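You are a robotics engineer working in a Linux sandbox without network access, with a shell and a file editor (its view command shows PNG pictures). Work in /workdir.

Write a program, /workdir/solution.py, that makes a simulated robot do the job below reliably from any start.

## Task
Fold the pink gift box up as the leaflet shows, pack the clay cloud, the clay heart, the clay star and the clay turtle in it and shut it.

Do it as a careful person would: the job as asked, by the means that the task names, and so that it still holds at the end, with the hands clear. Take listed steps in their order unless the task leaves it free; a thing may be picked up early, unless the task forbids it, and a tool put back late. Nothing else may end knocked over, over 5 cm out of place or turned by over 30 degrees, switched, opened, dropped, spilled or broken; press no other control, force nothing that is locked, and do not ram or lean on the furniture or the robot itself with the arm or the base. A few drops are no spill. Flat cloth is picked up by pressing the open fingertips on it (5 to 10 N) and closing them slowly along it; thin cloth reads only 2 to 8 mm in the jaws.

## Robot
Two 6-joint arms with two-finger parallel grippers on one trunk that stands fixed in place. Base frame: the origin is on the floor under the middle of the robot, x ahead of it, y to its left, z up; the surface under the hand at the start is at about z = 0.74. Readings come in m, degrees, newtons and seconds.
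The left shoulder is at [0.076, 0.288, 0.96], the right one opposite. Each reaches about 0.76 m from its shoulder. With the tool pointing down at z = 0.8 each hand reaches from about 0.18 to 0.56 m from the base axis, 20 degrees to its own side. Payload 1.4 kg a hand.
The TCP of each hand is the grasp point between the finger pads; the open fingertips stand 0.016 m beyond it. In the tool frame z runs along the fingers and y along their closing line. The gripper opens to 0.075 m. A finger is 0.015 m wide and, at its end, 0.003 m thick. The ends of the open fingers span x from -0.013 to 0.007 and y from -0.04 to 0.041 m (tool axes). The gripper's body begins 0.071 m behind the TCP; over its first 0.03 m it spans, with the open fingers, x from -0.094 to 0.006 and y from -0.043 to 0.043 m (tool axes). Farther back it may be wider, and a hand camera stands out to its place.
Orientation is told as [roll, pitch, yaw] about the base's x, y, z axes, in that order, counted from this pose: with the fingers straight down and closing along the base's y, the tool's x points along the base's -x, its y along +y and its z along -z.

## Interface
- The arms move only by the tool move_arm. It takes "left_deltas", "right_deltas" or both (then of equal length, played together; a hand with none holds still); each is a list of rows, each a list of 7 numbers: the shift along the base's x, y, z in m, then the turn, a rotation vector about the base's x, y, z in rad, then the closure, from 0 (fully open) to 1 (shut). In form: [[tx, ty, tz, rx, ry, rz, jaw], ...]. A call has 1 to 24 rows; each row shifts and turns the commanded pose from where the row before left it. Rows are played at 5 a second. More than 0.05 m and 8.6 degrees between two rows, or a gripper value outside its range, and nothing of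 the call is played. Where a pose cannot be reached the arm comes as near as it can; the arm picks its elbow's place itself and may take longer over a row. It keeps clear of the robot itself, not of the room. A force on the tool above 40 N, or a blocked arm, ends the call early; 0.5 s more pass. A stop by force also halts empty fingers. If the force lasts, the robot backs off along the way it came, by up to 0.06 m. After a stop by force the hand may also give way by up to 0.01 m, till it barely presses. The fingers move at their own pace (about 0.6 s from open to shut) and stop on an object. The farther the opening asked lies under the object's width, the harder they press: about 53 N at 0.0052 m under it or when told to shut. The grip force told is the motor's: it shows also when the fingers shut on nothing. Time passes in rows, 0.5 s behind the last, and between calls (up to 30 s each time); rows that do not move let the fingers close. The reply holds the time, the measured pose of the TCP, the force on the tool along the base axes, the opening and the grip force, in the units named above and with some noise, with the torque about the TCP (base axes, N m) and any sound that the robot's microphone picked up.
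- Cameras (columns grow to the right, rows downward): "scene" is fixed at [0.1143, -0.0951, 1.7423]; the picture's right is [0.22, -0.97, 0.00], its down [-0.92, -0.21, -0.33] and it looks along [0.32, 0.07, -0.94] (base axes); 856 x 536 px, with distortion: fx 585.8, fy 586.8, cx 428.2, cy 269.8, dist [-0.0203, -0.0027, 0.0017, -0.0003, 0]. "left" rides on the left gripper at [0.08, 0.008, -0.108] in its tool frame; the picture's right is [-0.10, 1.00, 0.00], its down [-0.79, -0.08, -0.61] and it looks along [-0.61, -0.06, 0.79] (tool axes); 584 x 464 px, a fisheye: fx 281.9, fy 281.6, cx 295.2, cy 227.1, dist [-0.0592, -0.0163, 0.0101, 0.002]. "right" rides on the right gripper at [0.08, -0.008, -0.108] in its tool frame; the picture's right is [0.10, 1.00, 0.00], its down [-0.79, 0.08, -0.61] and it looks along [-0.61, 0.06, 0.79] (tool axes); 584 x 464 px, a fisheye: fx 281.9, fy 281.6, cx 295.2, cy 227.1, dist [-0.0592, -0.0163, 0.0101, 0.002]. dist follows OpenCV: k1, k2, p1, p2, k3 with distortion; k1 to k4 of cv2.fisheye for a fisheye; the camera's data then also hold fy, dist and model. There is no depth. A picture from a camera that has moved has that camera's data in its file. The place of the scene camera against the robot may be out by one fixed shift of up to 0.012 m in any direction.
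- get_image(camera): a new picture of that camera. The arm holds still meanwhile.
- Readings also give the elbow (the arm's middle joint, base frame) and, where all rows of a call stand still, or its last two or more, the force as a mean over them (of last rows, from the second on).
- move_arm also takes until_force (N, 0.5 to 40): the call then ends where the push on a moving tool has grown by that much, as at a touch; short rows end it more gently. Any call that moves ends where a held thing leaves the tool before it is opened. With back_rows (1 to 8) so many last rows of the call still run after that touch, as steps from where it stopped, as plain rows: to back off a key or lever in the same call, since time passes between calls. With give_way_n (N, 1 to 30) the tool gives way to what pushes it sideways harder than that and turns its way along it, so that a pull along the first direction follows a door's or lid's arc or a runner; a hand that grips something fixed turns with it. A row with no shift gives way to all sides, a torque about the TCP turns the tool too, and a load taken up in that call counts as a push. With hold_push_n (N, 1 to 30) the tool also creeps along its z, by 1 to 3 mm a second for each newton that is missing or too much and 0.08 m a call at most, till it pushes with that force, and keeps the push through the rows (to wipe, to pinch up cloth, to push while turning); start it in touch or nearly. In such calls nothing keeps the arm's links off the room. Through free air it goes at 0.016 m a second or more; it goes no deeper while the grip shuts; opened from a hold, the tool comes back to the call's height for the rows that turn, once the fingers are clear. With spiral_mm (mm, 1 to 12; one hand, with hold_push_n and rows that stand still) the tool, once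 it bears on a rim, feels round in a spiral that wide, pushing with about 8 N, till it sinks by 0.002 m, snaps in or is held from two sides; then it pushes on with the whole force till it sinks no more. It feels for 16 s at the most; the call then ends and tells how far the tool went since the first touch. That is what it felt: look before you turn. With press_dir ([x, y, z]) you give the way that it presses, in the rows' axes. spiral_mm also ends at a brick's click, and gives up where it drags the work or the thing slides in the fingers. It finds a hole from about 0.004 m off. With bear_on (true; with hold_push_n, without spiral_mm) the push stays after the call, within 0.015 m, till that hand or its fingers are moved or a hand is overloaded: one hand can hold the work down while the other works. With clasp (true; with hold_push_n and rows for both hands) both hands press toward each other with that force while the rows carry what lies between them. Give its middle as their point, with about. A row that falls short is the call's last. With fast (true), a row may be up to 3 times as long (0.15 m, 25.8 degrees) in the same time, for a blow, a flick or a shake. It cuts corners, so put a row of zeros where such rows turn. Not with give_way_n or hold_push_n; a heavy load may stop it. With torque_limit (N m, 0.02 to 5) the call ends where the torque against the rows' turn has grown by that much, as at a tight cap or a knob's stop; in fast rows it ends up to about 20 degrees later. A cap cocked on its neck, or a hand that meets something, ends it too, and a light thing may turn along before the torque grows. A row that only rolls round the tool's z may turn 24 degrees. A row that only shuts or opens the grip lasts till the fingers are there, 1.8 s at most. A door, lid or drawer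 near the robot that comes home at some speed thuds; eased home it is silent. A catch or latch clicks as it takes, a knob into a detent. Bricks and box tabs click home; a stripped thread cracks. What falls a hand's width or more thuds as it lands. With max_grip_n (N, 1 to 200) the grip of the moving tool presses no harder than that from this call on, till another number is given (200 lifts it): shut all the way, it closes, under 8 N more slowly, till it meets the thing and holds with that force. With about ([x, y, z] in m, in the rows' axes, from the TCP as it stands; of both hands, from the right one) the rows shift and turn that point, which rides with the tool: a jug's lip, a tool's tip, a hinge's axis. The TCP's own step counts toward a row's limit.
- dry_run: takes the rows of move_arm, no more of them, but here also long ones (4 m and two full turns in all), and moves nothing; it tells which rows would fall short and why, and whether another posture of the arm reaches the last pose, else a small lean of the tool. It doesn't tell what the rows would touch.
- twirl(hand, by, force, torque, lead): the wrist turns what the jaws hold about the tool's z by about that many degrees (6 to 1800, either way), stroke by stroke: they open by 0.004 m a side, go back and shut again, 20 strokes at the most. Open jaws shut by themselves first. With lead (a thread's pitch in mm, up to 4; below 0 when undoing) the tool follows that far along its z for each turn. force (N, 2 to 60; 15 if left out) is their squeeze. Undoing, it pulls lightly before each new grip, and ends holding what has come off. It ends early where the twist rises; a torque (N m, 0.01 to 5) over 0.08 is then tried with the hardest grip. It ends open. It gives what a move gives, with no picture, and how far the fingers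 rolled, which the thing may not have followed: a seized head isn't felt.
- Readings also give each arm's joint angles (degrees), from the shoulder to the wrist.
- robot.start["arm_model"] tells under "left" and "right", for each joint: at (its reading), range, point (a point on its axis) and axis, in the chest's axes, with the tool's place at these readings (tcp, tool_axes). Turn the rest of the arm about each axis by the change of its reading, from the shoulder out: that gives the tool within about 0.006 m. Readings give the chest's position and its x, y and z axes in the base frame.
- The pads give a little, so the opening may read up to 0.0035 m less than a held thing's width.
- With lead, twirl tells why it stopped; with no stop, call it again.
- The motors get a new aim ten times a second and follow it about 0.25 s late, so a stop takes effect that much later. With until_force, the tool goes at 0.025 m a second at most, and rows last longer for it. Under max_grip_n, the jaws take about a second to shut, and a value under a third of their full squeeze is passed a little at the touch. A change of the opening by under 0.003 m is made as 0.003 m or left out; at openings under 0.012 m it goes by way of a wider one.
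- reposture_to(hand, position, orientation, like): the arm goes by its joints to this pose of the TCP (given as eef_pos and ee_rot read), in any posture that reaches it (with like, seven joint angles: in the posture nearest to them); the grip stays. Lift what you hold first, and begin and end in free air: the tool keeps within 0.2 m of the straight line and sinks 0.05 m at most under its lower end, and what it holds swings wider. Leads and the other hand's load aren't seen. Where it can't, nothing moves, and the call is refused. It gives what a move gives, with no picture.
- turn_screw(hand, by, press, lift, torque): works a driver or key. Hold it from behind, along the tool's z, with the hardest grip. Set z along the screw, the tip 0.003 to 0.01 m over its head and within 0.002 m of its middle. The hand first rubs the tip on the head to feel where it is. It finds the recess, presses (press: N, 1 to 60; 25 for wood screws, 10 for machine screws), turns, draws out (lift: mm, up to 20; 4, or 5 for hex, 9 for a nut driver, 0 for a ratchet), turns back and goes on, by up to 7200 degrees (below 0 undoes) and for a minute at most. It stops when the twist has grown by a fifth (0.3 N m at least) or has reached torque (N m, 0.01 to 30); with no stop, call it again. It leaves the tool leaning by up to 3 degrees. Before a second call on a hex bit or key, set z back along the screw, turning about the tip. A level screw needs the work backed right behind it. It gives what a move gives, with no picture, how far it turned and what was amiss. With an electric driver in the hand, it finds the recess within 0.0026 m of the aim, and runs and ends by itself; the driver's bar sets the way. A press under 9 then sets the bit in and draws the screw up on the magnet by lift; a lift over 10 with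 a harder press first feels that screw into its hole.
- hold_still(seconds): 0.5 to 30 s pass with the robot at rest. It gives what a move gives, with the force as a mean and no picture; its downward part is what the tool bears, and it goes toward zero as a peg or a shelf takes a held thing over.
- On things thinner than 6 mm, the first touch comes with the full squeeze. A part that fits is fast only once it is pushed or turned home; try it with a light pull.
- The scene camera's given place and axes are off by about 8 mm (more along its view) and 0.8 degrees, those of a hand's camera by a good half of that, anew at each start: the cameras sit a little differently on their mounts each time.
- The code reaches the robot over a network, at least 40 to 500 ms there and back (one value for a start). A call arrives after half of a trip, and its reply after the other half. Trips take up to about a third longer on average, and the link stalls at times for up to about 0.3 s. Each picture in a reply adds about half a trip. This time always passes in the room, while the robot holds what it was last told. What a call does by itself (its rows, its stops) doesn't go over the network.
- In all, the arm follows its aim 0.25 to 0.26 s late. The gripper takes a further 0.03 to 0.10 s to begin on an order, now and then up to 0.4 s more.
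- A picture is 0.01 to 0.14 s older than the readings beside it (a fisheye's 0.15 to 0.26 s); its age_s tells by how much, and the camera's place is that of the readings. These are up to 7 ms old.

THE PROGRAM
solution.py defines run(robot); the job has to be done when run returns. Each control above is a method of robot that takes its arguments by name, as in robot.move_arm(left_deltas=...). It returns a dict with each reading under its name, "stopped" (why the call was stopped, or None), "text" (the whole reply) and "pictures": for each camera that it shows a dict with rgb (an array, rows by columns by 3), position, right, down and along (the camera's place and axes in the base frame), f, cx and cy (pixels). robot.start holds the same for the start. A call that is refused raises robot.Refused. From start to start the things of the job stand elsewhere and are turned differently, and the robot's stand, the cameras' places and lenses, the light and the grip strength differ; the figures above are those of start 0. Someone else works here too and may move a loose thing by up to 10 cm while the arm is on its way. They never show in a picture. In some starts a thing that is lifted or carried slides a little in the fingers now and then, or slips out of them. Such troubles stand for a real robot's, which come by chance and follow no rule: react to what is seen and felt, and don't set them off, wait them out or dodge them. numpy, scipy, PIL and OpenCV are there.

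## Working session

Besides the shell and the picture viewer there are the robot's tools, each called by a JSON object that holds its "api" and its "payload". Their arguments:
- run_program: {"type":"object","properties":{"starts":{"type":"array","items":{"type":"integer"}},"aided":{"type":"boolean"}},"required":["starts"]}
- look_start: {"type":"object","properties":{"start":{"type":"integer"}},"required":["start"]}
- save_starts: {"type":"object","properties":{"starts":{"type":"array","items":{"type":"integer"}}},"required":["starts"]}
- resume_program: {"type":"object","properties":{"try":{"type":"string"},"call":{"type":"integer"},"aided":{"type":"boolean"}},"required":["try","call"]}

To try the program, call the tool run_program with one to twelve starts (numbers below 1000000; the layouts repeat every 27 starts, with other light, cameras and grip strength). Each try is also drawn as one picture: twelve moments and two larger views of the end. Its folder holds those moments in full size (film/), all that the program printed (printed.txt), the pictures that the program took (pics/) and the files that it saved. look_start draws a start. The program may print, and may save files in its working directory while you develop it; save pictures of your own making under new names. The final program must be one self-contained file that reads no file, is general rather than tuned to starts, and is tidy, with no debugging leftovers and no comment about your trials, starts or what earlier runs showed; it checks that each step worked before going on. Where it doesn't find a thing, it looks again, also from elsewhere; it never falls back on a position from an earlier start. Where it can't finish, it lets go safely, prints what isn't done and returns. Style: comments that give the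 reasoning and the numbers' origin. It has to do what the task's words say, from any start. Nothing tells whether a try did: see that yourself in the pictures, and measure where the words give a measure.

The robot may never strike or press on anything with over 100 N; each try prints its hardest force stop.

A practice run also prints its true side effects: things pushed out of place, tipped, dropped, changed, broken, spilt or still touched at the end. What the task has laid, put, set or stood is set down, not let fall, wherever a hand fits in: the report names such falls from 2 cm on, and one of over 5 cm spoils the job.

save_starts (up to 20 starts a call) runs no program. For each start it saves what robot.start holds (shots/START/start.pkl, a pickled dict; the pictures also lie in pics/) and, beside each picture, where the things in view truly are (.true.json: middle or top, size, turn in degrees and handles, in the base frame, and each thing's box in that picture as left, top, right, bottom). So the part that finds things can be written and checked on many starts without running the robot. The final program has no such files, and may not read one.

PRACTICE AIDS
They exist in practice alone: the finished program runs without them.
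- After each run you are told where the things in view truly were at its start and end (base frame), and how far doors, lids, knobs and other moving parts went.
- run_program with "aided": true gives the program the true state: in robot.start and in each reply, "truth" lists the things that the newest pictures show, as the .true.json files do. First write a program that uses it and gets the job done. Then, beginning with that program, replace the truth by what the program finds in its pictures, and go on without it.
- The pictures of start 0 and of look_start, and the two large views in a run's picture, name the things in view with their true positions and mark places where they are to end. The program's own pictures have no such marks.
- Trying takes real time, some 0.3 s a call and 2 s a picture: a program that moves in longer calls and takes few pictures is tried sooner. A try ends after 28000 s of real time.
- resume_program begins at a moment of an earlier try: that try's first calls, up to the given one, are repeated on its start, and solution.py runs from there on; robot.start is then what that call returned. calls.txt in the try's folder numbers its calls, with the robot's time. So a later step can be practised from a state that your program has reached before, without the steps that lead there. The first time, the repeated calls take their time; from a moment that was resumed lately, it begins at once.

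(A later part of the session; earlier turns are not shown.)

```bash
cd /workdir; cat src/e_work.py
```

```text
# ---------------------------------------------------------------------------
# Choosing how and where to do a piece of work, and bringing the card there
# ---------------------------------------------------------------------------
HOVER = 0.045  # a hand comes in from this far behind its grip
SIDES = ("left side", "right side")
WINGS = ("left wing", "right wing")
AROUND = 0.045  # opening of jaws that go round a panel


def places_around(frame):
    """A grid of places (x, y, heading) where both hands reach the box's floor, and the index of this frame in it."""
    axes = []
    for here, low, high in zip(frame[:2, 3], (0.29, -0.17), (0.55, 0.13)):
        axes.append(here + 0.02 * np.arange(min(0, np.ceil((low - here) / 0.02)), max(0, (high - here) // 0.02) + 1))
    axes.append(flat_place(frame)[2] + np.arange(-150, 151, 10))
    index = tuple(np.abs(axis - here).argmin() for axis, here in zip(axes, flat_place(frame)))
    return np.stack(np.meshgrid(*axes, indexing="ij"), -1), index


def flood(free, start):
    """How many steps lead from the start to each free node of a grid."""
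    steps = np.full(free.shape, np.inf)
    steps[start] = 0
    while True:
        farther = np.where(free, np.minimum(steps, ndimage.minimum_filter(steps, 3, mode="nearest") + 1), steps)
        if (farther == steps).all():
            return steps
        steps = farther


def pinch(name, along, out, slant, flip):
    """A grip on a panel, in the axes of the flat blank, so far along its crease and out from it.

    The hand comes from the panel's free end, slanted toward the crease's y; flip tells on which side its camera is.
    """
    sin, cos = sincos(slant)
    x, z = flip * np.array([-sin, cos, 0]), -np.array([cos, sin, 0])
    return PANELS[name].axes @ pose(np.column_stack([x, np.cross(z, x), z]), [out, along, 0]) @ shift(-TIP)


def upright(tip, yaw, lean=0.0, toward=None):
    """Fingers down at a point; they lean to the camera's side, or toward a given heading."""
    toward = yaw + 180 if toward is None else toward
    tilt = about(UP, toward) @ about(LEFT, lean) @ about(UP, yaw - toward)
    return pose(tilt @ TOOL_DOWN, tip) @ shift(-TIP)


def parking(arm):
    """Out of the card's and the other hand's way."""
    return upright([0.25, 0.32 * arm.side, 0.95], 10 * arm.side, 5)


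class Way:
    """One way for one hand to take part in a piece of work: its poses, in the axes of the card's place."""

    def __init__(self, arm, tools, shapes, opening=0.003, touches=(), cost=0.0, **details):
        self.arm, self.shapes, self.touches, self.cost = arm, shapes, touches, cost
        self.tools = np.broadcast_to(tools, (len(shapes), 4, 4))
        self.openings = np.broadcast_to(opening, len(shapes))
        self.wall = self.grip = None
        self.loads = []  # aims with the forces that the hand will use, where these are large
        self.give = 0.11  # an arm that yields much farther to a load counts as blocked
        self.__dict__.update(details)


Plan = collections.namedtuple("Plan", "score way helper frame node slides")


class Worker(Sight):
    """Margins are shares of what is ample: 1 is all that one could wish, 0 is touch or the end of reach."""

    def __init__(self, robot):
        super().__init__(robot)
        self.chance = np.random.default_rng(0)
        self.fickle = 0.0  # how much chance there is in a choice; more after a failure

    def figure_balls(self, but=None):
        return np.array([(*figure.place, figure.radius) for name, figure in self.figures.items()
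                         if name != but and name not in self.taken]).reshape(-1, 4)

    def margin(self, arm, tools):
        """Of reach, and of room toward stand, leaflet, wall and table."""
        margin = np.atleast_1d(arm.spare(tools) / 15)
        good = margin > 0
        places, radii = apply(np.reshape(tools, margin.shape + (4, 4))[good], BULK[:, :3]), BULK[:, 3]
        margin[good] = np.min([margin[good], (from_stand(places) - radii).min(-1) / 0.025,
                               (self.from_room(places) - radii).min(-1) / 0.04,
                               (places[..., 2] - radii - TABLE)[:, :-1].min(-1) / 0.015], 0)
        return np.minimum(margin, 1)

    def card_margin(self, shapes, frames):
        """How clear the card, in these shapes, is of leaflet, figures and stand in each of these places."""
        rims = np.vstack([shape.rims() for shape in shapes])
        outline = rims[cv2.convexHull(rims[:, :2].astype("float32"), returnPoints=False)[:, 0]]
        outline = np.linspace(outline, np.roll(outline, 1, 0), 4, endpoint=False).reshape(-1, 3)
        points = apply(frames, outline)
        margin = np.minimum(self.from_room(points).min(-1), points[..., 0].min(-1) - 0.1) / 0.02
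        if rims[:, 2].max() > 0.12:
            margin = np.minimum(margin, apply(frames, rims[rims[:, 2] > 0.12])[..., 0].min(-1) / 0.02 - STAND[0] / 0.02)
        for *place, radius in self.figure_balls():
            local = apply(inverse(frames), np.array(place))
            margin = np.minimum(margin, (cdist(local[:, :2], rims[:, :2]).min(1) - radius) / 0.02)
        return np.minimum(margin, 1)

    def own_margin(self, way):
        """Of the hand toward the card. Fingertips have to come near it, so they count as thinner."""
        margin = 1.0
        for tool, shape, opening in zip(way.tools, way.shapes, way.openings):
            hand = hand_balls(opening)
            hand[:, 3] -= np.interp(hand[:, 2], [-0.045, -0.015], [0, 0.009])
            margin = min(margin, shape.clearance(moved(hand, tool), way.touches) / 0.012)
        return margin

    def margins(self, way, frames):
        margin = np.full(len(frames), self.own_margin(way))
        for tool in np.unique(way.tools, axis=0):
            good = margin > 0
            if good.any():
                margin[good] = np.minimum(margin[good], self.margin(way.arm, frames[good] @ tool))
        for load in way.loads:
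            good = margin > 0
            if good.any() and load.force.any():
                # Under a load the pose asked for lies beyond the true one, and the robot keeps that one off its stand.
                aim = load.within(frames[good])
                asked = way.arm.chain.forward(way.arm.bearing(aim) + way.arm.offsets)[0]
                margin[good] = np.min([margin[good], (way.give - norm((asked - aim.tool)[:, :3, 3])) / 0.03,
                                       (from_stand(apply(asked, BULK[:, :3])) - BULK[:, 3]).min(-1) / 0.025], 0)
        return margin

    def joint_margin(self, ways, shapes, frame):
        """Of whole arms toward each other, the card and the figures."""
        margin = 1
        for number, shape in enumerate(shapes):
            # A way with one pose keeps it; one with fewer poses than there are shapes has left by then.
            arms = [way.arm.balls(way.arm.solve(frame @ way.tools[number % len(way.tools)])[0],
                                  hand_balls(way.openings[number % len(way.tools)]))
                    for way in ways if not 1 < len(way.tools) <= number]
            for balls in arms:
                # Fingers are meant to come near the card; their roots may lie against it.
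                stout = moved(balls[balls[:, 3] > 0.0095], inverse(frame))
                stout[:, 3] -= 0.009 * (stout[:, 3] < 0.013)
                margin = min(margin, shape.clearance(stout) / 0.012, apart(balls, self.figure_balls()) / 0.01,
                             (self.from_room(balls[:, :3]) - balls[:, 3]).min() / 0.02)
            if len(arms) == 2:
                margin = min(margin, (apart(*arms) - 0.01) / 0.04)
        if len(ways) == 2 and margin > 0:
            # In a wide turn a hand may sweep through the other one.
            for number in range(1, len(shapes)):
                pairs = [way.tools[[min(n, len(way.tools) - 1) for n in (number - 1, number)]] for way in ways]
                count = 1 + int(np.degrees(norm(gap(*pairs[0])[3:])) / 22)
                for share in np.arange(1, count) / count:
                    arms = [way.arm.balls(way.arm.solve(frame @ between(*pair, share))[0], hand_balls(way.openings[-1]))
                            for way, pair in zip(ways, pairs)]
                    margin = min(margin, (apart(*arms) - 0.01) / 0.04)
        if len(ways) == 2 and all(way.loads for way in ways) and margin > 0:
            # The robot keeps the poses that are asked for apart, and under a load these lie far beyond the true ones.
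            for aims in itertools.product(ways[0].loads, ways[1].loads[:1]):
                arms = [way.arm.balls(way.arm.bearing(aim.within(frame)) + way.arm.offsets, hand_balls(way.openings[0]))
                        for way, aim in zip(ways, aims)]
                margin = min(margin, apart(*arms) / 0.08)
        return margin

    def robot_allows(self, ways, frame):
        """The robot keeps its arms farther apart than their shapes need, and goes by the poses asked for; ask it."""
        aims = [way.loads or [Aim(tool) for tool in way.tools] for way in ways]
        count = len(aims[0]) if ways[1].loads or len(aims[1]) == 1 else min(map(len, aims))
        rows = {}
        for way, some in zip(ways, aims):
            arm = way.arm
            tools = [arm.command] + [arm.chain.forward(arm.bearing(aim.within(frame)))[0]
                                     for aim in [Aim(way.tools[0])] + [some[n if len(some) >= count else 0] for n in range(count)]]
            rows[arm.name + "_deltas"] = [[*map(float, gap(a, b)), 0.5] for a, b in zip(tools, tools[1:])]
        try:
            text = self.robot.dry_run(**rows)["text"]
        except self.robot.Refused:
            return True
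        return "other arm" not in text or "(row 1:" in text

    def taking_margin(self, way, frame):
        """Of a hand that comes to a new grip on a wall, while the other is parked."""
        if way.cost == 0:
            return 1
        other, shapes = self.other(way.arm), way.shapes[:1] * 2
        taking = Way(way.arm, [way.tools[0], backed(way.tools[0], HOVER)], shapes, 0.036, way.touches)
        parked = Way(other, inverse(frame) @ parking(other), shapes, OPEN)
        return min(self.margins(taking, frame[None])[0], self.joint_margin([taking, parked], shapes, frame))

    def slides(self, grips):
        """For each of these grips that can be had now: in how many steps it slides the card to each place."""
        shape, (places, here) = self.shape(), places_around(self.card.frame)
        frames = place_at(*np.moveaxis(places, -1, 0))
        room = self.card_margin([shape], frames.reshape(-1, 4, 4)).reshape(places.shape[:3])
        roomy = room >= min(0.3, room[here] - 0.1)
        found = []
        for way in grips:
            if self.taking_margin(way, frames[here]) > 0.2:
                reach = np.full(room.shape, -np.inf)
                reach[roomy] = self.margin(way.arm, frames[roomy] @ way.tools[0])
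                found.append((way, flood(reach >= min(0.3, reach[here] - 0.1), here), reach))
        return found

    def choose(self, ways, helps=(), slides=()):
        """The best of these ways, the best help by the other hand, and the best place that the card can be slid to."""
        places, here = places_around(self.card.frame)
        steps = np.min([flood(np.zeros(places.shape[:3], bool), here)] + [slide[1] for slide in slides], 0)
        nodes = np.argwhere(steps < np.inf)
        frames = place_at(*places[tuple(nodes.T)].T)
        room = self.card_margin([s for way in ways[:1] + ways[-1:] for s in way.shapes], frames) if slides else np.ones(1)
        nodes, frames, room = nodes[room > 0], frames[room > 0], room[room > 0]
        # Sliding the card far costs time and is a risk; so is a new grip.
        away = norm(nodes - here)
        toll = 0.018 * away + 0.04 * (away > 0) + self.fickle * self.chance.random(len(nodes))

        def rated(candidates):
            found = [(way, np.minimum(room, self.margins(way, frames))) for way in candidates]
            return [(way, margin, way.cost + self.fickle * self.chance.random())
                    for way, margin in found if margin.max(initial=0) > 0]

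        options = []
        helpers = rated(helps) if helps else [(None, room, 0)]
        for (way, first, cost), (helper, second, more) in itertools.product(rated(ways), helpers):
            if helper is None or helper.arm is not way.arm:
                margin = np.minimum(first, second)
                best = np.argmax(np.where(margin > 0, margin - toll, -9))
                if margin[best] > 0:
                    options.append((margin[best], toll[best] + cost + more, way, helper, best))
        checked = []
        for margin, cost, way, helper, best in sorted(options, key=lambda option: option[1] - option[0])[:1200]:
            if sum(plan.score >= margin - cost for plan in checked) >= 12:
                break
            margin = min(margin, self.joint_margin([way, helper] if helper else [way], way.shapes, frames[best]))
            if margin > 0 and helper and helper.wall:
                margin = min(margin, 3 * self.taking_margin(helper, frames[best]))
            if margin > 0:
                checked.append(Plan(margin - cost, way, helper, frames[best], tuple(nodes[best]), slides))
        for plan in sorted(checked, key=lambda plan: -plan.score)[:40]:
            if plan.helper is None or self.robot_allows([plan.way, plan.helper], plan.frame):
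                return plan
        raise Trouble("no way to reach it")

    @staticmethod
    def best_of(planner, choices):
        plans = []
        for choice in choices:
            with contextlib.suppress(Trouble):
                plans.append(planner(choice))
        if not plans:
            raise Trouble("no way to reach it")
        return max(plans, key=lambda plan: plan.score)

    def shape(self):
        """The card as it is, in the axes of its place."""
        return Card(np.eye(4), self.card.angles)

    def wall_grips(self, walls, shapes=None, arms=None):
        """Ways to hold the card by a standing wall; the present one is the cheapest."""
        shapes = shapes or [self.shape()]
        grips = []
        for arm, wall, along, slant, flip in itertools.product(
                arms or self.arms, walls, (-0.025, 0.025), (-42, -28, -12, 12, 28, 42), (1, -1)):
            if flip * slant > -20:
                grips.append((arm, wall, pinch(wall, along, 0.026, slant, flip), 0.15))
        if self.holder and self.holder.wall in walls and self.holder.arm in (arms or self.arms):
            grips.append((self.holder.arm, self.holder.wall, self.holder.grip, 0))
        return [Way(arm, [shape.frames[wall] @ grip for shape in shapes], shapes, 0.009 if wall == "front" else 0.003,
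                    [wall] + ["rim", "inner", "left front ear", "right front ear"] * (wall == "front"),
                    cost, wall=wall, grip=grip) for arm, wall, grip, cost in grips]

    def any_slides(self):
        walls = ["front"] * self.locked + [name for name in SIDES if self.card.angles[name] > 45]
        if walls:
            return self.slides(self.wall_grips(walls))
        # Card clings to fingertips more than to the table, so the open jaws can slide and turn the flat blank.
        spots = [(x, y, CARD) for x, y in ((0, 0), (0, 0.04), (0, -0.04), (0.08, 0))]
        return self.slides([Way(arm, tool, [self.shape()], 0.07, NAMES, 0.15, loads=[Aim(tool, -10 * UP)])
                            for arm, spot, yaw, lean in itertools.product(self.arms, spots, range(0, 360, 45), (0, 20))
                            for tool in [upright(spot, yaw, lean)]])

    def travel(self, arm, tool, opening=None, load=(), card=None):
        """Through free air, by the joints, to a pose in the base frame; load is what the hand holds, as balls."""
        end, spare = arm.solve(tool)
        if spare < 0:
            raise Trouble(f"the {arm.name} hand cannot reach that far")
        opening = arm.wanted_opening if opening is None else opening
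        hand = np.vstack([hand_balls(opening), *load])
        other, figures, card = self.other(arm).balls(), self.figure_balls(), card or self.card

        def clearance(joints):
            balls = arm.balls(joints, hand)
            places, radii = balls[:, :3], balls[:, 3]
            stand = np.where(places[:, 2] - radii < 1.0, from_stand(places), 1)  # the upper arm rises from it
            fixed = np.min([places[:, 2] - TABLE, stand, self.from_room(places) - 0.005], 0) - radii
            return min(fixed.min(), apart(balls, figures),
                       apart(balls, other) - 0.03, card.clearance(balls) if card else 1)

        if clearance(end) < -0.025:
            raise Trouble(f"there is no room for the {arm.name} hand")
        path, arm.trim = [arm.goal + arm.offsets], np.zeros(6)
        for joints in route(arm, end, clearance)[1:]:
            count = 1 + int(np.abs((joints - path[-1]) / [0.08, 0.08, 0.09, 0.11, 0.11, 0.13]).max())
            path += list(np.linspace(path[-1], joints, count + 1)[1:])
        # Jaws that opened within the box would bend its ears out.
        free = next((n for n, joints in enumerate(path) if opening <= arm.wanted_opening or clearance(joints) > 0.012),
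                    len(path) - 1)
        self.move({arm: [Aim(tool, opening=opening if n >= free else None)
                         for n, tool in enumerate(arm.chain.forward(np.array(path[1:] + path[-1:]))[0])]}, step=0.045)
        arm.rebase()

    def park(self, *arms):
        for arm in arms:
            if norm(gap(arm.aim.tool, parking(arm))[:3]) > 0.03:
                self.travel(arm, parking(arm))

    def look_round(self):
        """The card from the scene's camera and from both hands, and the figures anew."""
        self.park(*self.arms)
        for figure in self.figures.values():
            figure.spread = 0.05
        # The scene's camera is too far off to tell creases, but it shows where the hands are to look.
        pictures, before = [self.picture(None)], (self.state.copy(), self.covariance.copy())
        self.study(pictures, 0.24, 177)
        for arm in self.arms:
            for lean, yaw in ((25, -45), (10, -20), (20, 0)):
                place = np.clip(self.card.frame[:3, 3] + [-0.03, 0.09 * arm.side, 0.2], [0.3, -0.25, 0], [0.46, 0.2, 1])
                with contextlib.suppress(Trouble):
                    self.travel(arm, upright(place, yaw * arm.side, lean), OPEN)
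                    pictures.insert(0, self.picture(arm))
                    break
            self.park(arm)
        self.state, self.covariance = self.reset(PLACE, self.state[PLACE], [0.015, 0.015, 0.07], *before)
        found = self.study(pictures, 0.24, 177)
        for picture in pictures:
            self.spot_figures(picture)
        if not found:
            raise Trouble("the card is not to be made out")

    def on_card(self, aim):
        return (aim if isinstance(aim, Aim) else Aim(aim)).within(self.card.frame)

    def hover(self, arm, tool, opening):
        """Goes to a pose in the card's axes and looks; follows the card if it proves to be elsewhere."""
        for _ in range(3):
            self.travel(arm, self.card.frame @ tool, opening)
            self.look(arm)
            if norm(gap(arm.tool, self.card.frame @ tool)[:3]) < 0.02:
                return
        raise Trouble("the card is not where it was seen")

    def clamp(self, arm, aim=None):
        """Shuts the jaws on card. Empty they read 0, on one ply 2.3 mm."""
        arm.wanted_opening = 0
        self.move({arm: aim or arm.aim}, step=0.004, rest=4, max_grip_n=50)
        self.check_grip(arm)

    @staticmethod
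    def check_grip(arm):
        if not 0.001 < arm.opening < 0.013:
            raise Trouble(f"the {arm.name} hand has no hold of the card")

    def open_and_leave(self, arm):
        self.move({arm: Aim(arm.aim.tool, opening=arm.wanted_opening)})
        self.jaws(arm, np.clip(arm.opening + 0.014, 0.03, OPEN))
        tools = [backed(arm.aim.tool, distance) for distance in (0.015, 0.03, HOVER)]
        self.move({arm: [Aim(tool) for tool in tools if arm.spare(tool) > 0] or arm.aim}, step=0.015)

    def let_go(self):
        if self.holder:
            arm, self.holder = self.holder.arm, None
            self.open_and_leave(arm)
            self.believe(self.card)

    def take(self, way):
        if not (self.holder and self.holder.arm is way.arm and np.array_equal(self.holder.grip, way.grip)):
            self.let_go()
            self.park(self.other(way.arm))
            self.hover(way.arm, backed(self.shape().frames[way.wall] @ way.grip, HOVER), 0.036)
            self.move({way.arm: Aim(self.card.frames[way.wall] @ way.grip)})
            self.settle(way.arm, 0.003)
            self.clamp(way.arm)
            self.holder = way

    def bring(self, plan):
        """Slides the card to the plan's place, if it is not there; then the helper takes its wall."""
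        places, here = places_around(self.card.frame)
        if plan.node != here:
            def toll(slide):
                way, steps, reach = slide
                keeps = way.wall and plan.helper and plan.helper.wall == way.wall and plan.helper.arm is way.arm \
                    and np.array_equal(plan.helper.grip, way.grip)
                return 0.02 * steps[plan.node] + way.cost - 0.15 * bool(keeps) - 0.5 * min(reach[here], reach[plan.node])

            way, steps, _ = min((slide for slide in plan.slides if slide[1][plan.node] < np.inf), key=toll)
            path = [plan.node]
            while steps[path[0]] > 0:
                # Back through the flood, as near to the straight line as it allows.
                count, node = steps[path[0]], np.array(path[0])
                before = [other for other in np.argwhere(steps == count - 1) if np.abs(other - node).max() == 1]
                path.insert(0, tuple(min(before, key=lambda other: norm(
                    other - here - (plan.node - np.array(here)) * (count - 1) / steps[plan.node]))))
            self.slide(way, [place_at(*places[node]) for node in path])
        if plan.helper and plan.helper.wall:
            self.take(plan.helper)

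    def slide(self, way, frames):
        arm = way.arm
        if way.wall:
            self.take(way)
        self.park(self.other(arm))
        if not way.wall:
            self.press(way)
        held = inverse(self.card.frame) @ arm.aim.tool
        # The table's friction is 0.4 of what presses the card on it.
        down = 0 if way.wall else norm(arm.force)
        force = down * (0.4 * unit(frames[-1][:3, 3] - frames[0][:3, 3] + 1e-9) - UP)
        self.move({arm: [Aim(frame @ held, force) for frame in frames]}, step=0.02 if way.wall else 0.01, rest=1)
        self.believe(self.card.at(frames[-1]), 0.008 if way.wall else 0.02)
        if way.wall:
            self.check_grip(arm)
        else:
            self.lift_off(arm)
            self.travel(arm, shift(0.08 * UP) @ arm.aim.tool)
            self.look(arm)

    def presses(self, spots, shapes, newtons, height=0.005):
        """Ways to hold the card down with shut fingertips."""
        flat = [name for name in NAMES if all(abs(shape.frames[name][2, 2]) > 0.99 for shape in shapes)]
        leans = [(0, 0)] + list(itertools.product((12, 24), range(0, 360, 45)))
        tools = [(upright([*spot, height], yaw, lean, toward), lean)
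                 for spot, yaw, (lean, toward) in itertools.product(spots, range(0, 360, 45), leans)]
        return [Way(arm, tool, shapes, 0, flat, lean / 300, loads=[Aim(tool, -newtons * UP)])
                for arm in self.arms for tool, lean in tools]

    def press(self, way):
        self.hover(way.arm, backed(way.tools[0], 0.025), way.openings[0])
        self.move({way.arm: [self.on_card(way.tools[0]), self.on_card(way.loads[-1])]}, step=0.007)

    def lift_off(self, arm):
        self.move({arm: [Aim(arm.aim.tool), Aim(backed(arm.aim.tool, 0.025))]})
```

```bash
cd /workdir; sed -n 1,290p src/f_steps.py
```

```text
# ---------------------------------------------------------------------------
# The leaflet's steps
# ---------------------------------------------------------------------------
PROP = 58  # degrees by which the flat blank is tilted at first
PROPPED = 20  # a side that rests at this angle props the blank up far enough
SCOOPED = 15  # and at this one it lets a finger get under it
SQUEEZE = 10.5  # N against its cut edge meanwhile
BACK = kept(90 - 22)  # where the back wall rests; led by the lid's far end, it lags by 22 degrees
DWELL = 7  # s; a crease takes about this long to keep what it can of a fold


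def ray(degrees):
    """In crease axes: the way that a panel points at this angle."""
    sin, cos = sincos(degrees)
    return np.array([cos, 0, sin])


class Stance:
    """Poses of a hand whose jaws open across a crease of the floor, in the card's axes."""

    def __init__(self, name, facing, lean, along=0.0):
        self.name, self.axes = name, PANELS[name].axes
        self.facing, self.lean, self.along = facing, lean, along

    def aim(self, place, rise, finger=0.0, force=(0, 0, 0), opening=None):
        """Puts a fingertip at a place in the crease's axes; the hand rises from it at this angle.

        finger: -1 for the outer finger, 1 for the inner one, 0 for the middle between them.
        """
        sin, cos = sincos(self.lean)
        z = self.facing * LEFT * sin - ray(rise) * cos
        x = -self.facing * LEFT * cos - ray(rise) * sin
        y = np.cross(z, x)
        # A leaning finger touches with its corner on the camera's side.
        point = TIP + [0.006 * (self.lean > 0), finger * (opening or 0) / 2 * (y @ ray(rise + 90)), 0]
        tool = pose(np.column_stack([x, y, z]), place + self.along * LEFT) @ shift(-point)
        return Aim(tool, force, point, opening).within(self.axes)

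    def at_edge(self, angle, force=(0, 0, 0), off=(0, 0, 0)):
        """The outer finger against a side's cut edge, with the blank tilted about the opposite side's crease."""
        place = 0.2045 * ray(angle) - 0.153 * AHEAD - CARD / 2 * ray(angle + 90)
        return self.aim(place + off, 80 + 0.3 * angle, -1, force, 0.025)

    def lifting(self, angle, squeeze):
        """Friction on the edge holds half of the squeeze; the far crease yields to 1.5 N there."""
        return self.at_edge(angle, np.interp(angle, [0, 13], [-3, 1.5]) * ray(angle + 90) - squeeze * ray(angle))


def propped(shape, name, angle):
    """The blank tilted up about a side's crease, while that side stays on the table."""
    return shape.bent({name: angle}).at(hinge(PANELS[name].crease, PANELS[name].axis, -angle))


# Rolling the front over, step by step: the front's angle, that of rim and inner wall together, how far out on the
# inner wall the inner fingertip is (mm), how the hand rises from it, and the opening (mm; 0 puts the outer finger
# against the front). The front comes up till it meets the ears. Rim and inner wall have equally strong creases 7 mm
# apart; the rim's is to yield first, so the finger keeps near it and then slides down the inner wall, pulling at it.
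CURL = [(32, 0, 20, 58, 22), (50, 0, 20, 63, 34), (65, 0, 22, 68, 40), (78, 4, 26, 70, 40), (88, 12, 30, 70, 44),
        (89, 32, 30, 68, 58), (89, 52, 28, 66, 68), (89, 70, 22, 64, 68), (88, 86, 19, 62, 64), (87, 102, 21, 62, 52),
        (87, 118, 25, 64, 0), (87, 134, 30, 70, 0)]


def curl_steps(front, turned):
    """A wall that was rolled over before has sprung back to a hook, which the open jaws take from above."""
    if turned < 60:
        return CURL
    # The front stays upright only if the tabs stand on the floor.
    if front > 78:
        return CURL[-1:]
    out = np.interp(turned, [70, 105], [28, 45])
    return [(front, turned, out, 62, 70), ((front + 90) / 2, turned + 10, 0.8 * out, 62, 66),
            *(step for step in CURL if step[1] > min(turned + 10, 100))]


def curl(stance, front, turned, out, rise, opening):
    place = (0.051 * ray(front) + 0.007 * ray(front + min(0.85 * turned, 90)) + out / 1000 * ray(front + turned)
             - CARD / 2 * ray(front + turned + 90) + 0.003 * max(0, 1 - turned / 90) * AHEAD)
    touching = (CARD / 2 - place @ ray(front - 90)) / sincos(rise + 90 - front)[0]
    return stance.aim(place, rise, 1, opening=opening / 1000 or touching)


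def lid_at(shape, swing):
    """As the lid is pushed, the back wall goes first, till it meets the ears."""
    lid = max(shape.angles["lid"], swing - 88)
    return shape.bent({"back": swing - lid, "lid": lid})


# The lid is shut with the jaws as a fork over the bend between lid and flap. One fingertip bears on the lid, and the
# other finger's pad lies flat on the flap, which is thus bent by just 180 degrees less the hand's slant to the lid.
SLANT = 68
INSIDE = 169  # at this swing the flap is 14 mm inside the box, and the finger on it is just over the rim
ALONE = 116  # from this swing of back and lid together, the table's friction can hold the box


def fork(stance, shape, swing, opening, out=0.042, slant=SLANT):
    """The fingertip on the lid is so far from the bend. Early on, the finger's pad carries the lid's end."""
    rise = max(swing, ALONE) - slant
    lid = inverse(stance.axes) @ lid_at(shape, swing).axes("lid")
    out -= max(0, rise - swing) / 4000  # while the flap points at the hand's body
    place = apply(lid, np.array([0.1535, 0, -CARD / 2])) - out * ray(max(swing, rise))
    # Either crease takes 0.26 N m at most, 0.12 m from the fork. A push along the lid turns that force downward.
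    force = np.interp(swing - shape.angles["back"] - shape.angles["lid"], [0, 55, 68], [0, 1.5, 2.2])
    push = np.interp(swing, [ALONE, 140, 180], [4, 1.8, 0]) * (opening < OPEN)
    return stance.aim(place, rise, -1, force * lid[:3, 2] - push * lid[:3, 0], opening)


class Folder(Worker):
    def plan_first_side(self, name, held, slides=()):
        shape, ways = self.shape(), []
        # The crease lags 9 degrees behind the finger, and the blank's weight takes 6 of those that it keeps.
        keeps = shape.angles[held] if shape.angles[held] >= PROPPED else kept(PROP - 9)
        first = 2 * (shape.angles[held] >= PROPPED)  # a side that has kept a fold props the blank without a lift
        high, low = propped(shape, held, PROP), propped(shape, held, min(keeps - 6, 17))
        shapes = [shape, high, low, low, shape.bent({name: 55, held: keeps})]
        for arm, facing, lean, slant, twist in itertools.product(self.arms, (1, -1), (0, 15), (14, 26, 38), (0, 12, 24)):
            stance, grip = Stance(name, facing, lean), pinch(name, 0, 0.026, -facing * slant, -facing)
            loads = [stance.lifting(angle, SQUEEZE) for angle in (0, PROP)]
            taking = low.bent({name: max(twist, shape.angles[name])}).frames[name] @ grip
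            taking = shift(apply(low.frames[name] @ grip, TIP) - apply(taking, TIP)) @ taking
            tools = [loads[0].tool, loads[1].tool, backed(taking, HOVER), taking, shapes[-1].frames[name] @ grip]
            ways.append(Way(arm, tools[first:], shapes[first:], [0.025, 0.025, 0.06, 0.06, 0.003][first:], NAMES,
                            twist / 200, name=name, held=held, stance=stance, loads=loads[first:] + [Aim(taking)]))
        spot = PANELS[held].crease[:2] + 0.014 * PANELS[held].outward[:2]
        return self.choose(ways, self.presses([spot], [propped(shape, held, 0), high, low][first:], 14), slides)

    def first_side(self):
        """Nothing stands up yet to be gripped, and no finger gets under the flat card.

        So one hand holds a side down, and the other lifts the whole blank by the opposite cut edge, till that side's
        crease keeps it propped up. Then it pinches the raised side in the air.
        """
        pairs = [pair for pair in (SIDES, SIDES[::-1]) if self.card.angles[pair[0]] < self.card.angles[pair[1]] + 6]
        try:
            _, way, helper, *_ = self.best_of(lambda pair: self.plan_first_side(*pair), pairs)
        except Trouble:
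            slides = self.any_slides()
            return self.bring(self.best_of(lambda pair: self.plan_first_side(*pair, slides), pairs))
        arm, low, flat = way.arm, way.shapes[-2], self.card.angles[way.held] < PROPPED
        self.park(*self.arms)
        if flat:
            self.hover(arm, way.stance.at_edge(0, off=(0.02, 0, 0.025)).tool, 0.025)
        self.press(helper)
        # If the finger slips, the edge has mostly kept a little height, and the next lift gets under it.
        if flat and not any(self.prop_up(way, helper.arm) for _ in range(3)):
            raise Trouble("the blank slips off the finger")
        self.believe(self.card.bent({way.held: way.shapes[-1].angles[way.held]}))
        self.travel(arm, self.card.frame @ way.tools[-3], OPEN, card=low.at(self.card.frame @ low.frame))
        self.move({arm: self.on_card(way.tools[-2])})
        self.clamp(arm)
        self.lift_off(helper.arm)
        self.move({arm: self.on_card(Aim(way.tools[-1], -2 * UP))})
        self.fold_side(arm, way.name, 55)

    def prop_up(self, way, helper):
        """One lift by the cut edge; tells whether the finger has kept it to the top."""
        def edge(*where, **more):
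            return self.on_card(way.stance.at_edge(*where, **more))

        arm, hold, rest = way.arm, helper.aim, way.shapes[2].angles[way.held]
        lifts = [self.on_card(way.stance.lifting(angle, SQUEEZE)) for angle in np.linspace(0, PROP, 9)]
        self.move({arm: edge(0, off=(0.016, 0, 0.015))})
        # The fingertip has to meet the edge at its very foot, so it stays pressed on the table till it is there.
        self.move({arm: [edge(0, (0, 0, -down), (0.008, 0, 0)) for down in (0, 6)]}, step=0.005)
        self.move({arm: edge(0, (-SQUEEZE, 0, -6)), helper: hold.pushing(hold.force - 0.3 * lifts[0].force * [1, 1, 0])},
                  step=0.004, rest=1)
        for part, angle in ((lifts[:4], 3 / 8 * PROP), (lifts[4:], PROP)):
            self.move({arm: part}, step=0.006)
            if norm(apply(arm.tool, arm.point) - apply(arm.aim.tool, arm.point)) > 0.03:
                self.move({arm: [edge(angle, off=(0, 0, 0.015)), edge(angle, off=(0.03, 0, 0.015))], helper: hold})
                return False
        self.wait(DWELL)
        self.move({arm: [edge(PROP - 14, -4 * ray(PROP - 14)), edge(rest + 8), edge(rest + 8, off=(0.02, 0, 0.012))],
                   helper: hold})
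        return True

    def fold_side(self, arm, name, now):
        """Folds a pinched side far over, so that it rests upright; the table bears the floor."""
        self.believe(self.card.bent({name: now}))
        grip = inverse(self.card.frames[name]) @ arm.aim.tool
        self.holder = Way(arm, np.eye(4), [self.shape()], wall=name, grip=grip)
        self.park(self.other(arm))
        top, deepest, rest = 141, 152, 90
        shapes = [self.shape().bent({name: angle}) for angle in (now, rest, 115, top)]
        # The hand's body can go no lower than to the top angle, but a side that leans out lifts its ears into the rim's
        # way. So the jaws open a little, and the upper fingertip presses the side on, till its edge is on the lower one.
        axes = PANELS[name].axes
        out = apply(inverse(axes) @ grip, TIP + np.outer([-0.009, 0.006], AHEAD))[:, 0].min()
        opening = CARD + (0.051 - out) * sincos(deepest - top)[0]
        lower = out * (ray(deepest) - ray(top)) + (opening - CARD) / 2 * ray(top + 90)
        tools = [shape.frames[name] @ grip for shape in shapes]
        pressing = Aim(shift(axes[:3, :3] @ lower) @ tools[-1], axes[:3, :3] @ (24 * ray(deepest + 104)), opening=opening)
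        # Where there is no room for the whole push, a part of it will do.
        ways = [Way(arm, tools, shapes, 0.003, NAMES, cost, wall=name, grip=grip, loads=loads, give=0.17)
                for loads, cost in (([pressing], 0), ([], 0.7))]
        self.bring(self.choose(ways, slides=self.slides(ways[:1])))

        def aims(first, last, down):
            return [Aim(self.card.bent({name: angle}).frames[name] @ grip, -down * UP, opening=0)
                    for angle in np.linspace(first, last, 9)[1:]]

        self.move({arm: aims(now, top, 3)})
        self.loosely(arm, self.on_card(pressing), step=0.003, rest=2)
        self.wait(DWELL)
        back = aims(top, rest, 1)
        self.loosely(arm, back[0], step=0.004, rest=2)
        self.move({arm: back[1:] + aims(rest, rest, 0)[:1]}, step=0.016)
        self.check_grip(arm)
        # On the way its ears have borne on the flat front and back, and stand a little outward now.
        ears = {ear: -10 for ear in FOLDS if PANELS[ear].parent == name and self.card.angles[ear] < 30}
        self.believe(self.card.bent({name: rest} | ears), 0.008)

    def pinch_ways(self, name, grips, paths, costs=None, twisted=False):
        """Each grip on a panel with each path of shapes. If twisted, the hand comes turned as for the second shape."""
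        ways = []
        for shapes, cost in zip(paths, costs or [0] * len(paths)):
            frames = np.array([shape.frames[name] for shape in shapes])
            result = {fold: angle for fold, angle in shapes[-1].angles.items() if angle != self.card.angles[fold]}
            for grip in grips:
                tools = frames @ grip
                if twisted:
                    tools[0] = shift(apply(tools[0], TIP) - apply(tools[1], TIP)) @ tools[1]
                tools = [backed(tools[0], HOVER), *tools, backed(tools[-1], HOVER)]
                openings = [AROUND] * 2 + [0.003] * (len(shapes) - 1) + [0.03]
                ways += [Way(arm, tools, [shapes[0], *shapes, shapes[-1]], openings, [name], cost, name=name, grip=grip,
                             twisted=twisted, lifted=None, result=result) for arm in self.arms]
        return ways

    def follow(self, way, shapes, **options):
        """Leads the pinched panel through these shapes; the holding hand keeps the floor on the table."""
        fine = [a.toward(b, share) for a, b in zip(shapes, shapes[1:]) for share in (0.25, 0.5, 0.75, 1)]
        self.move({way.arm: [self.on_card(shape.frames[way.name] @ way.grip) for shape in fine]} | self.holding(fine),
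                  **options)
        self.check_grip(way.arm)

    def holding(self, shapes):
        """The path of the holding hand, if there is one."""
        holder = self.holder
        return {holder.arm: [self.on_card(Aim(shape.frames[holder.wall] @ holder.actual,
                                              -3 * UP * (shape.frame[2, 2] > 0.999))) for shape in shapes]} if holder else {}

    def pinch_first(self, way):
        """Takes a panel between the fingers; gives the shapes that it is to go through from there."""
        arm, holder, shape = way.arm, self.holder, self.shape()
        if holder:
            self.move({holder.arm: holder.arm.aim.pushing(-3 * UP)})
        self.hover(arm, way.tools[0], OPEN if way.lifted else AROUND)
        if holder:
            # The look may have shifted the card as believed; the holding hand is not to drag it after.
            holder.actual = inverse(self.card.frames[holder.wall]) @ holder.arm.aim.tool
        if way.lifted:
            # A panel that lies on the table is got at by tilting the card with the holding hand.
            self.move(self.holding([shape.toward(way.lifted, share) for share in (0.25, 0.5, 0.75, 1)]))
        self.move({arm: [self.on_card(tool) for tool in way.tools[:2]]})
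        self.settle(arm, 0.003)
        self.clamp(arm, self.on_card(way.tools[1 + way.twisted]))
        return way.shapes[1 + way.twisted:-1]

    def plan_crease(self, ways, walls, slides=None):
        shapes = ways[0].lifted and [ways[0].lifted, *ways[0].shapes[1:]]
        return self.choose(ways, self.wall_grips(walls, shapes), slides or self.any_slides())

    def crease(self, plan, strained=()):
        """Pinches a panel, leads it through its path, dwells at the last but one shape and lets it go at the last."""
        way = plan.way
        self.bring(plan)
        shapes = self.pinch_first(way)
        self.follow(way, shapes[:-1], step=0.016)
        if norm(apply(way.arm.tool, TIP) - apply(way.arm.aim.tool, TIP)) > 0.03:
            raise Trouble(f"the {way.name} does not come along")
        self.wait(DWELL)
        self.follow(way, shapes[-2:], step=0.022)
        self.open_and_leave(way.arm)
        self.believe(self.card.bent(way.result), 0.005, strained)
        self.look(way.arm)

    def scoop(self, name):
        """This side has kept enough of a fold for a finger to get under it, just above the table."""
        shape, axes, ways = self.shape(), PANELS[name].axes, []
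        edge = 0.051 * ray(shape.angles[name])
        for pitch in (35, 45, 55):
            depth = np.clip((edge[2] - 0.005) / sincos(pitch)[0], 0.014, 0.025)
            tips = edge - depth * ray(pitch) + (AROUND / 2 - 0.002) * ray(pitch + 90)
            grips = [pinch(name, 0, 0.051 - depth, slant, np.sign(slant)) for slant in (-38, -28, -18, 18, 28, 38)]
            path = [shape, shape.bent({name: pitch}), shape.bent({name: 55})]
            for way in self.pinch_ways(name, grips, [path], [10 * (0.025 - depth)], twisted=True):
                under = shift(apply(axes, tips) - apply(way.tools[1], TIP)) @ way.tools[1]
                way.tools = np.array([shift(0.025 * axes[:3, 0]) @ backed(under, 0.035), under, *way.tools[2:]])
                ways.append(way)
```

```bash
cd /workdir; sed -n 291,540p src/f_steps.py
```

```text
        plan = self.plan_crease(ways, [side for side in SIDES if self.card.angles[side] > 45])
        way = plan.way
        self.bring(plan)
        if not plan.helper:
            self.park(self.other(way.arm))
        self.follow(way, self.pinch_first(way))
        self.move({way.arm: way.arm.aim.pushing(-3 * UP)})
        self.let_go()
        self.fold_side(way.arm, name, 55)

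    def side(self, name):
        if self.card.angles[name] > 35:
            way = max(self.wall_grips([name]), key=lambda way: self.margins(way, self.card.frame[None])[0])
            self.take(way)
            self.fold_side(way.arm, name, self.card.angles[name])
        else:
            self.scoop(name)

    def ears(self, names):
        """Step 3: folds whichever of these ears is the easiest to get at."""
        shape, slides = self.shape(), self.any_slides()

        def plan(name):
            # The back wall jams on ears that stand out; the front is rolled over them with more force.
            now, top = shape.angles[name], 152 if "back" in name else 142
            outer = np.sign(PANELS[name].axis[1] * -PANELS[name].crease[1])  # which way the ear's top edge lies
            grips = [pinch(name, 0, 0.04, outer * slant, outer * flip)
                     for slant, flip in ((90, 1), (102, 1), (114, 1), (78, 1), (66, 1), (62, -1), (50, -1))]
            twists = (0, 15, 28)
            paths = [[shape.bent({name: angle}) for angle in (now, now + twist, 90, top, kept(top))] for twist in twists]
            ways = self.pinch_ways(name, grips, paths, [twist / 200 for twist in twists], twisted=True)
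            return self.plan_crease(ways, [side for side in SIDES if side != PANELS[name].parent], slides)

        self.crease(self.best_of(plan, names))

    def raise_front(self):
        """Step 4. The hand on a side lifts the blank's front end, so that the other can pinch the front by a corner."""
        shape = self.shape()
        shapes = [shape.bent({"front": angle}).at(hinge(np.array([0.33, 0, 0]), LEFT, pitch))
                  for angle, pitch in ((shape.angles["front"], 9), (30, 5), (55, 0), (78, 0), (kept(72), 0))]
        grips = [pinch("front", 0.054 * s, 0.032, slant * s, flip)
                 for s in (1, -1) for slant in (30, 38, 46, 54) for flip in (1, -1)]
        ways = self.pinch_ways("front", grips, [shapes])
        for way in ways:
            # The held side and the arm yield, so that the corner hangs some 0.035 m low; that takes 5 degrees more.
            way.touches, way.lifted = ["front", "rim", "inner"], shape.at(hinge(np.array([0.33, 0, 0]), LEFT, 9 + 5))
        self.crease(self.plan_crease(ways, SIDES))

    def front(self):
        """Step 5: rim and inner wall roll over the ears, and the tabs click."""
        shape, ways = self.shape(), []
        up = shape.bent({"front": 85})
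        over = shape.bent({"front": 88, "rim": 90, "inner": 90})
        turned = shape.angles["rim"] + shape.angles["inner"]
        steps = curl_steps(shape.angles["front"], turned)
        for arm, facing, lean, along in itertools.product(self.arms, (1, -1), (0, 14, 26), (-0.02, 0, 0.02)):
            stance = Stance("front", facing, lean, along)
            aims = [curl(stance, *steps[0]).within(shift(-0.04 * AHEAD if turned < 60 else 0.04 * UP)),
                    *(curl(stance, *CURL[n]) for n in (4, 8, -1)),
                    stance.aim(0.004 * UP, 90, opening=0.009)]
            ways.append(Way(arm, [aim.tool for aim in aims], [shape, up, up, over, over],
                            [aim.opening for aim in aims], NAMES, abs(along) + lean / 400, stance=stance))
        plan = self.choose(ways, self.presses(list(itertools.product((0.02, 0.04), (-0.025, 0.025))), [shape], 20), self.any_slides())
        way, helper, arm, stance = plan.way, plan.helper, plan.way.arm, plan.way.stance
        self.bring(plan)
        self.let_go()
        self.park(arm)
        self.press(helper)
        self.hover(arm, way.tools[0], way.openings[0])
        force = np.zeros(3)
        self.believe(self.card.bent({"front": kept(85)}))
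        for step in steps:
            force = self.steer(arm, self.on_card(curl(stance, *step)), force)
        self.lock(arm, stance)

    def lock(self, arm, stance):
        """Squeezes the rolled wall together and presses its tabs into their slots."""
        def wall(inward, height, down=0, opening=0):
            return self.on_card(stance.aim(np.array([-inward, 0, height]), 90, 0, -down * UP, opening))

        # The tabs have to ride over the floor, and friction locks them unless the finger is at the inner wall's foot.
        self.loosely(arm, [self.on_card(stance.aim(np.array([-0.026, 0, 0.005]), 90, 1, -down * UP, 0.029))
                           for down in (9, 0)], step=0.005)
        arm.wanted_opening = 0
        self.loosely(arm, arm.aim, rest=5, max_grip_n=40)
        self.loosely(arm, wall(0.0035, 0.005), step=0.005, rest=2)
        # Front, ear and inner wall read 8.5 mm together.
        if not 0.007 < arm.opening < 0.012 or apply(arm.tool, TIP)[2] > TABLE + 0.02:
            raise Trouble("the inner wall is not down")
        # The soft arm has gone to where the wall really is.
        felt = (arm.tool - arm.aim.tool)[:3, 3] @ self.card.frame[:3, 0]
        self.believe(self.card.at(self.card.frame @ shift(felt * AHEAD)))
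        # Sliding down with a light grip, the pads draw the tabs into the slots; without that the wall springs back.
        loose = arm.opening + 0.003
        for _ in range(3):
            self.loosely(arm, wall(0.0035, 0.005, 0, loose), rest=2)
            self.loosely(arm, wall(0.0035, 0.017, 0, loose), rest=1)
            self.loosely(arm, wall(0.0035, 0.017), rest=6, max_grip_n=13)
            self.loosely(arm, [wall(0.0035, 0.003, down) for down in (24, 24, 5)], step=0.005)
            if self.locked:
                break
        self.loosely(arm, wall(0.0035, 0.004, 0, 0.02), rest=3)
        self.believe(self.card.bent(dict.fromkeys(TRAY, 90)), doubt=4)
        # The rim still slopes up to its inner crease; that ridge is pressed level.
        for inward in (0.0055, 0.008, 0.003):
            self.move({arm: wall(inward, 0.068, opening=arm.wanted_opening)})
            self.jaws(arm, 0)
            self.settle(arm)
            self.move({arm: [wall(inward, 0.052, down) for down in (0, 8, 15, 22)]}, step=0.005, rest=2)
            self.lift_off(arm)
            if self.locked:
                break
        else:
            raise Trouble("the tabs have not clicked")
        # The hand on the floor is close to the back ears, and the next step depends on these.
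        helper = self.other(arm)
        self.lift_off(helper)
        self.believe(self.card, 0.003, [name for name in FOLDS if name.endswith("back ear")])
        self.park(arm)
        self.travel(helper, backed(helper.aim.tool, 0.06), OPEN)
        self.look(helper)

    def back(self):
        """Step 6. The hand on the front wall tilts the tray, so that the other can pinch the lid's far end."""
        shape = self.shape()
        flat = shape.angles["back"] + shape.angles["lid"] < 15
        start = shape.at(hinge(np.array([-0.083, 0, 0]), -LEFT, 15)) if flat else shape
        shapes = [start] + [shape.bent({"back": angle}) for angle in (26, 60, 90, BACK)]
        grips = [pinch("flap", along, 0.012, slant, flip) for along in (-0.03, 0.03)
                 for slant in (-75, -55, -35, -15, 15, 35, 55, 75) for flip in (1, -1)]
        ways = self.pinch_ways("flap", grips, [shapes])
        for way in ways:
            way.touches, way.lifted = ["flap", "lid"], start if flat else None
        self.crease(self.plan_crease(ways, ["front"]))

    def wing(self, name):
        """Step 7. A wing that rests short of square lands on a side's top edge, so it is folded far over."""
        shape, now, top = self.shape(), self.card.angles[name], 158
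        end = PANELS[name].axis[0]  # along the crease, which way the lid's end lies
        # Only at the wing's outer corner is there room for a finger inside so deep a fold.
        grips = [pinch(name, -end * 0.04, out, -end * slant, -end)
                 for out, slant in ((0.034, 70), (0.033, 62), (0.031, 52), (0.029, 42))]
        paths, costs = [], []
        # The pinch also leads the springy lid, so that the wrist can reach the whole way; led far down, it stays down.
        for first, last in itertools.product((-12, 0, 18, 36), repeat=2):
            steps = [(now, 0), (now + 8, 0), (now + 20, first), (85, (first + last) / 2), (top, last), (kept(top), 0)]
            # Deep in the fold the hand's body brushes the flat flap, which gives way.
            paths.append([shape.bent({"flap": shape.angles["flap"] - 25 * (angle == top), name: angle,
                                      "back": shape.angles["back"] + more}) for angle, more in steps])
            costs.append(sum(max(more / 800, -more / 120) for more in (first, last)))
        ways = self.pinch_ways(name, grips, paths, costs, twisted=True)
        for way in ways:
            way.touches = [name, "lid", "flap"]
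        self.crease(self.plan_crease(ways, ["front"]), ["back", "lid"])

    def flap(self):
        """Step 7. The flap is left well short of square, as only its spring against the inner wall holds the lid."""
        shape, now, back, top = self.shape(), self.card.angles["flap"], self.card.angles["back"], 127
        grips = [pinch("flap", along, 0.025, slant, flip) for along in (-0.02, 0, 0.02)
                 for slant in (-38, -28, -15, 0, 15, 28, 38) for flip in (1, -1)]
        paths, costs = [], []
        for first, last in itertools.product((back, back + 18, back + 36), (BACK - 7, BACK - 14)):
            steps = [(now, back), (now + 8, back), (now + 20, first), (70, (first + last) / 2), (top, last),
                     (kept(top), min(back, BACK))]
            # Deep in the fold the hand's body may brush the wings, which give way.
            paths.append([shape.bent({"flap": angle, "back": swing} | {wing: 80 for wing in WINGS if angle == top})
                          for angle, swing in steps])
            costs.append((first - back) / 800 + (BACK - 7 - last) / 60)
        ways = self.pinch_ways("flap", grips, paths, costs, twisted=True)
        self.crease(self.plan_crease(ways, ["front"]), ["back", "lid", *WINGS])

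    def shut(self):
        """Step 8. One hand holds the front wall till the lid is well past upright; the other does the rest alone."""
        shape = self.shape()
        first = min(shape.angles["back"] + shape.angles["lid"], INSIDE - 9)
        closing, wedged = max(first, ALONE), 0.041
        swings = [first - 8, first, *np.maximum(first, [70, 95, ALONE, 140]), INSIDE, 180]
        shapes = [lid_at(shape, max(swing, first)) for swing in swings]
        ways = []
        for arm, facing, lean, along in itertools.product(self.arms, (1, -1), (0, 12, 24, 36), (-0.02, 0.02)):
            stance = Stance("back", facing, lean, along)
            aims = [fork(stance, shape, swing, wedged if swing > closing else OPEN) for swing in swings[:-1]]
            aims.append(fork(stance, shape, 180, OPEN, slant=94))
            ways.append(Way(arm, [aim.tool for aim in aims], shapes, [aim.opening for aim in aims], NAMES,
                            lean / 300, stance=stance))
        plan = self.choose(ways, self.wall_grips(["front"], shapes[:5]) if first < ALONE else (), self.any_slides())
        arm, stance = plan.way.arm, plan.way.stance

        def lead(swing, opening, out=0.042, more=0.0):
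            """Pushes the lid to this swing, with some more force; gives how far the fingertip lags."""
            aim, onward = self.on_card(fork(stance, shape, swing, opening, out)), lid_at(self.card, swing).axes("lid")[:3, 2]
            self.loosely(arm, Aim(aim.tool, aim.force + more * onward, aim.point), step=0.008)
            return (apply(aim.tool, aim.point) - apply(arm.tool, aim.point)) @ onward

        self.bring(plan)
        if plan.helper:
            self.move({self.holder.arm: self.holder.arm.aim.pushing(-3 * UP)})
        else:
            self.let_go()
            self.park(self.other(arm))
        self.hover(arm, backed(plan.way.tools[0], 0.02), OPEN)
        self.move({arm: [self.on_card(fork(stance, shape, swing, OPEN)) for swing in np.linspace(first - 8, closing, 12)]},
                  max_grip_n=12)
        # On a lid that lags, the fork would bend the flap so far that it could never hold the lid.
        if lead(closing, OPEN) > 0.009:
            raise Trouble("the lid does not come along")
        self.loosely(arm, self.on_card(fork(stance, shape, closing, wedged)), step=0.004)
        arm.wanted_opening = 0.034
        self.loosely(arm, arm.aim, rest=4)
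        self.believe(lid_at(shape, closing).at(self.card.frame))
        self.let_go()
        self.park(self.other(arm))
        more = 0
        for swing in [*np.linspace(closing, INSIDE, 7), INSIDE]:
            # With the pad flat on the flap, the opening tells how deep the bend is in the fork.
            opening = arm.opening
            if opening < arm.wanted_opening + 0.001:
                raise Trouble("the lid's end is not in the fork")
            out = (opening - 0.75 * CARD) / sincos(SLANT)[0]
            # The squeeze also turns the lid back, and the arm yields to that by some 4 mm for each N.
            more = np.clip(more + lead(swing, opening, out, more) / 0.005, 0, 5)
        # The jaws open ahead of the hand's turn, which lifts the one finger over the rim; else they would cant.
        self.loosely(arm, [self.on_card(fork(stance, shape, INSIDE + lower, min(OPEN, opening + wider), out, slant))
                           for lower, wider, slant in ((1, 0.004, SLANT), (2, 0.011, 74), (4, 0.02, 84), (7, 0.03, 90))],
                     step=0.004)
        down = self.on_card(fork(stance, shape, 180, OPEN, out, 94))
        self.loosely(arm, [down, down.pushing(-7 * UP)], step=0.006, rest=2)
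        self.wait(DWELL)
        self.lift_off(arm)
        self.check_lid()

    def press_lid(self):
        """A lid that stands ajar with its flap inside is pressed home."""
        shape = self.shape()
        way = self.choose(self.presses([(-0.045, -0.02), (-0.045, 0.02)], [lid_at(shape, 180)], 14, 0.054),
                          slides=()).way
        way.tools = shift(0.03 * UP) @ way.tools
        self.park(self.other(way.arm))
        self.press(way)
        self.wait(DWELL)
        self.lift_off(way.arm)
        self.check_lid()

    def check_lid(self):
        """From straight above, an open tray looks much like a shut box; so it is looked at from all round."""
        self.believe(self.card.bent({"back": 88, "lid": 90, "flap": 88}), 0.005, ["back", "lid"], 30)
        self.look_round()
```

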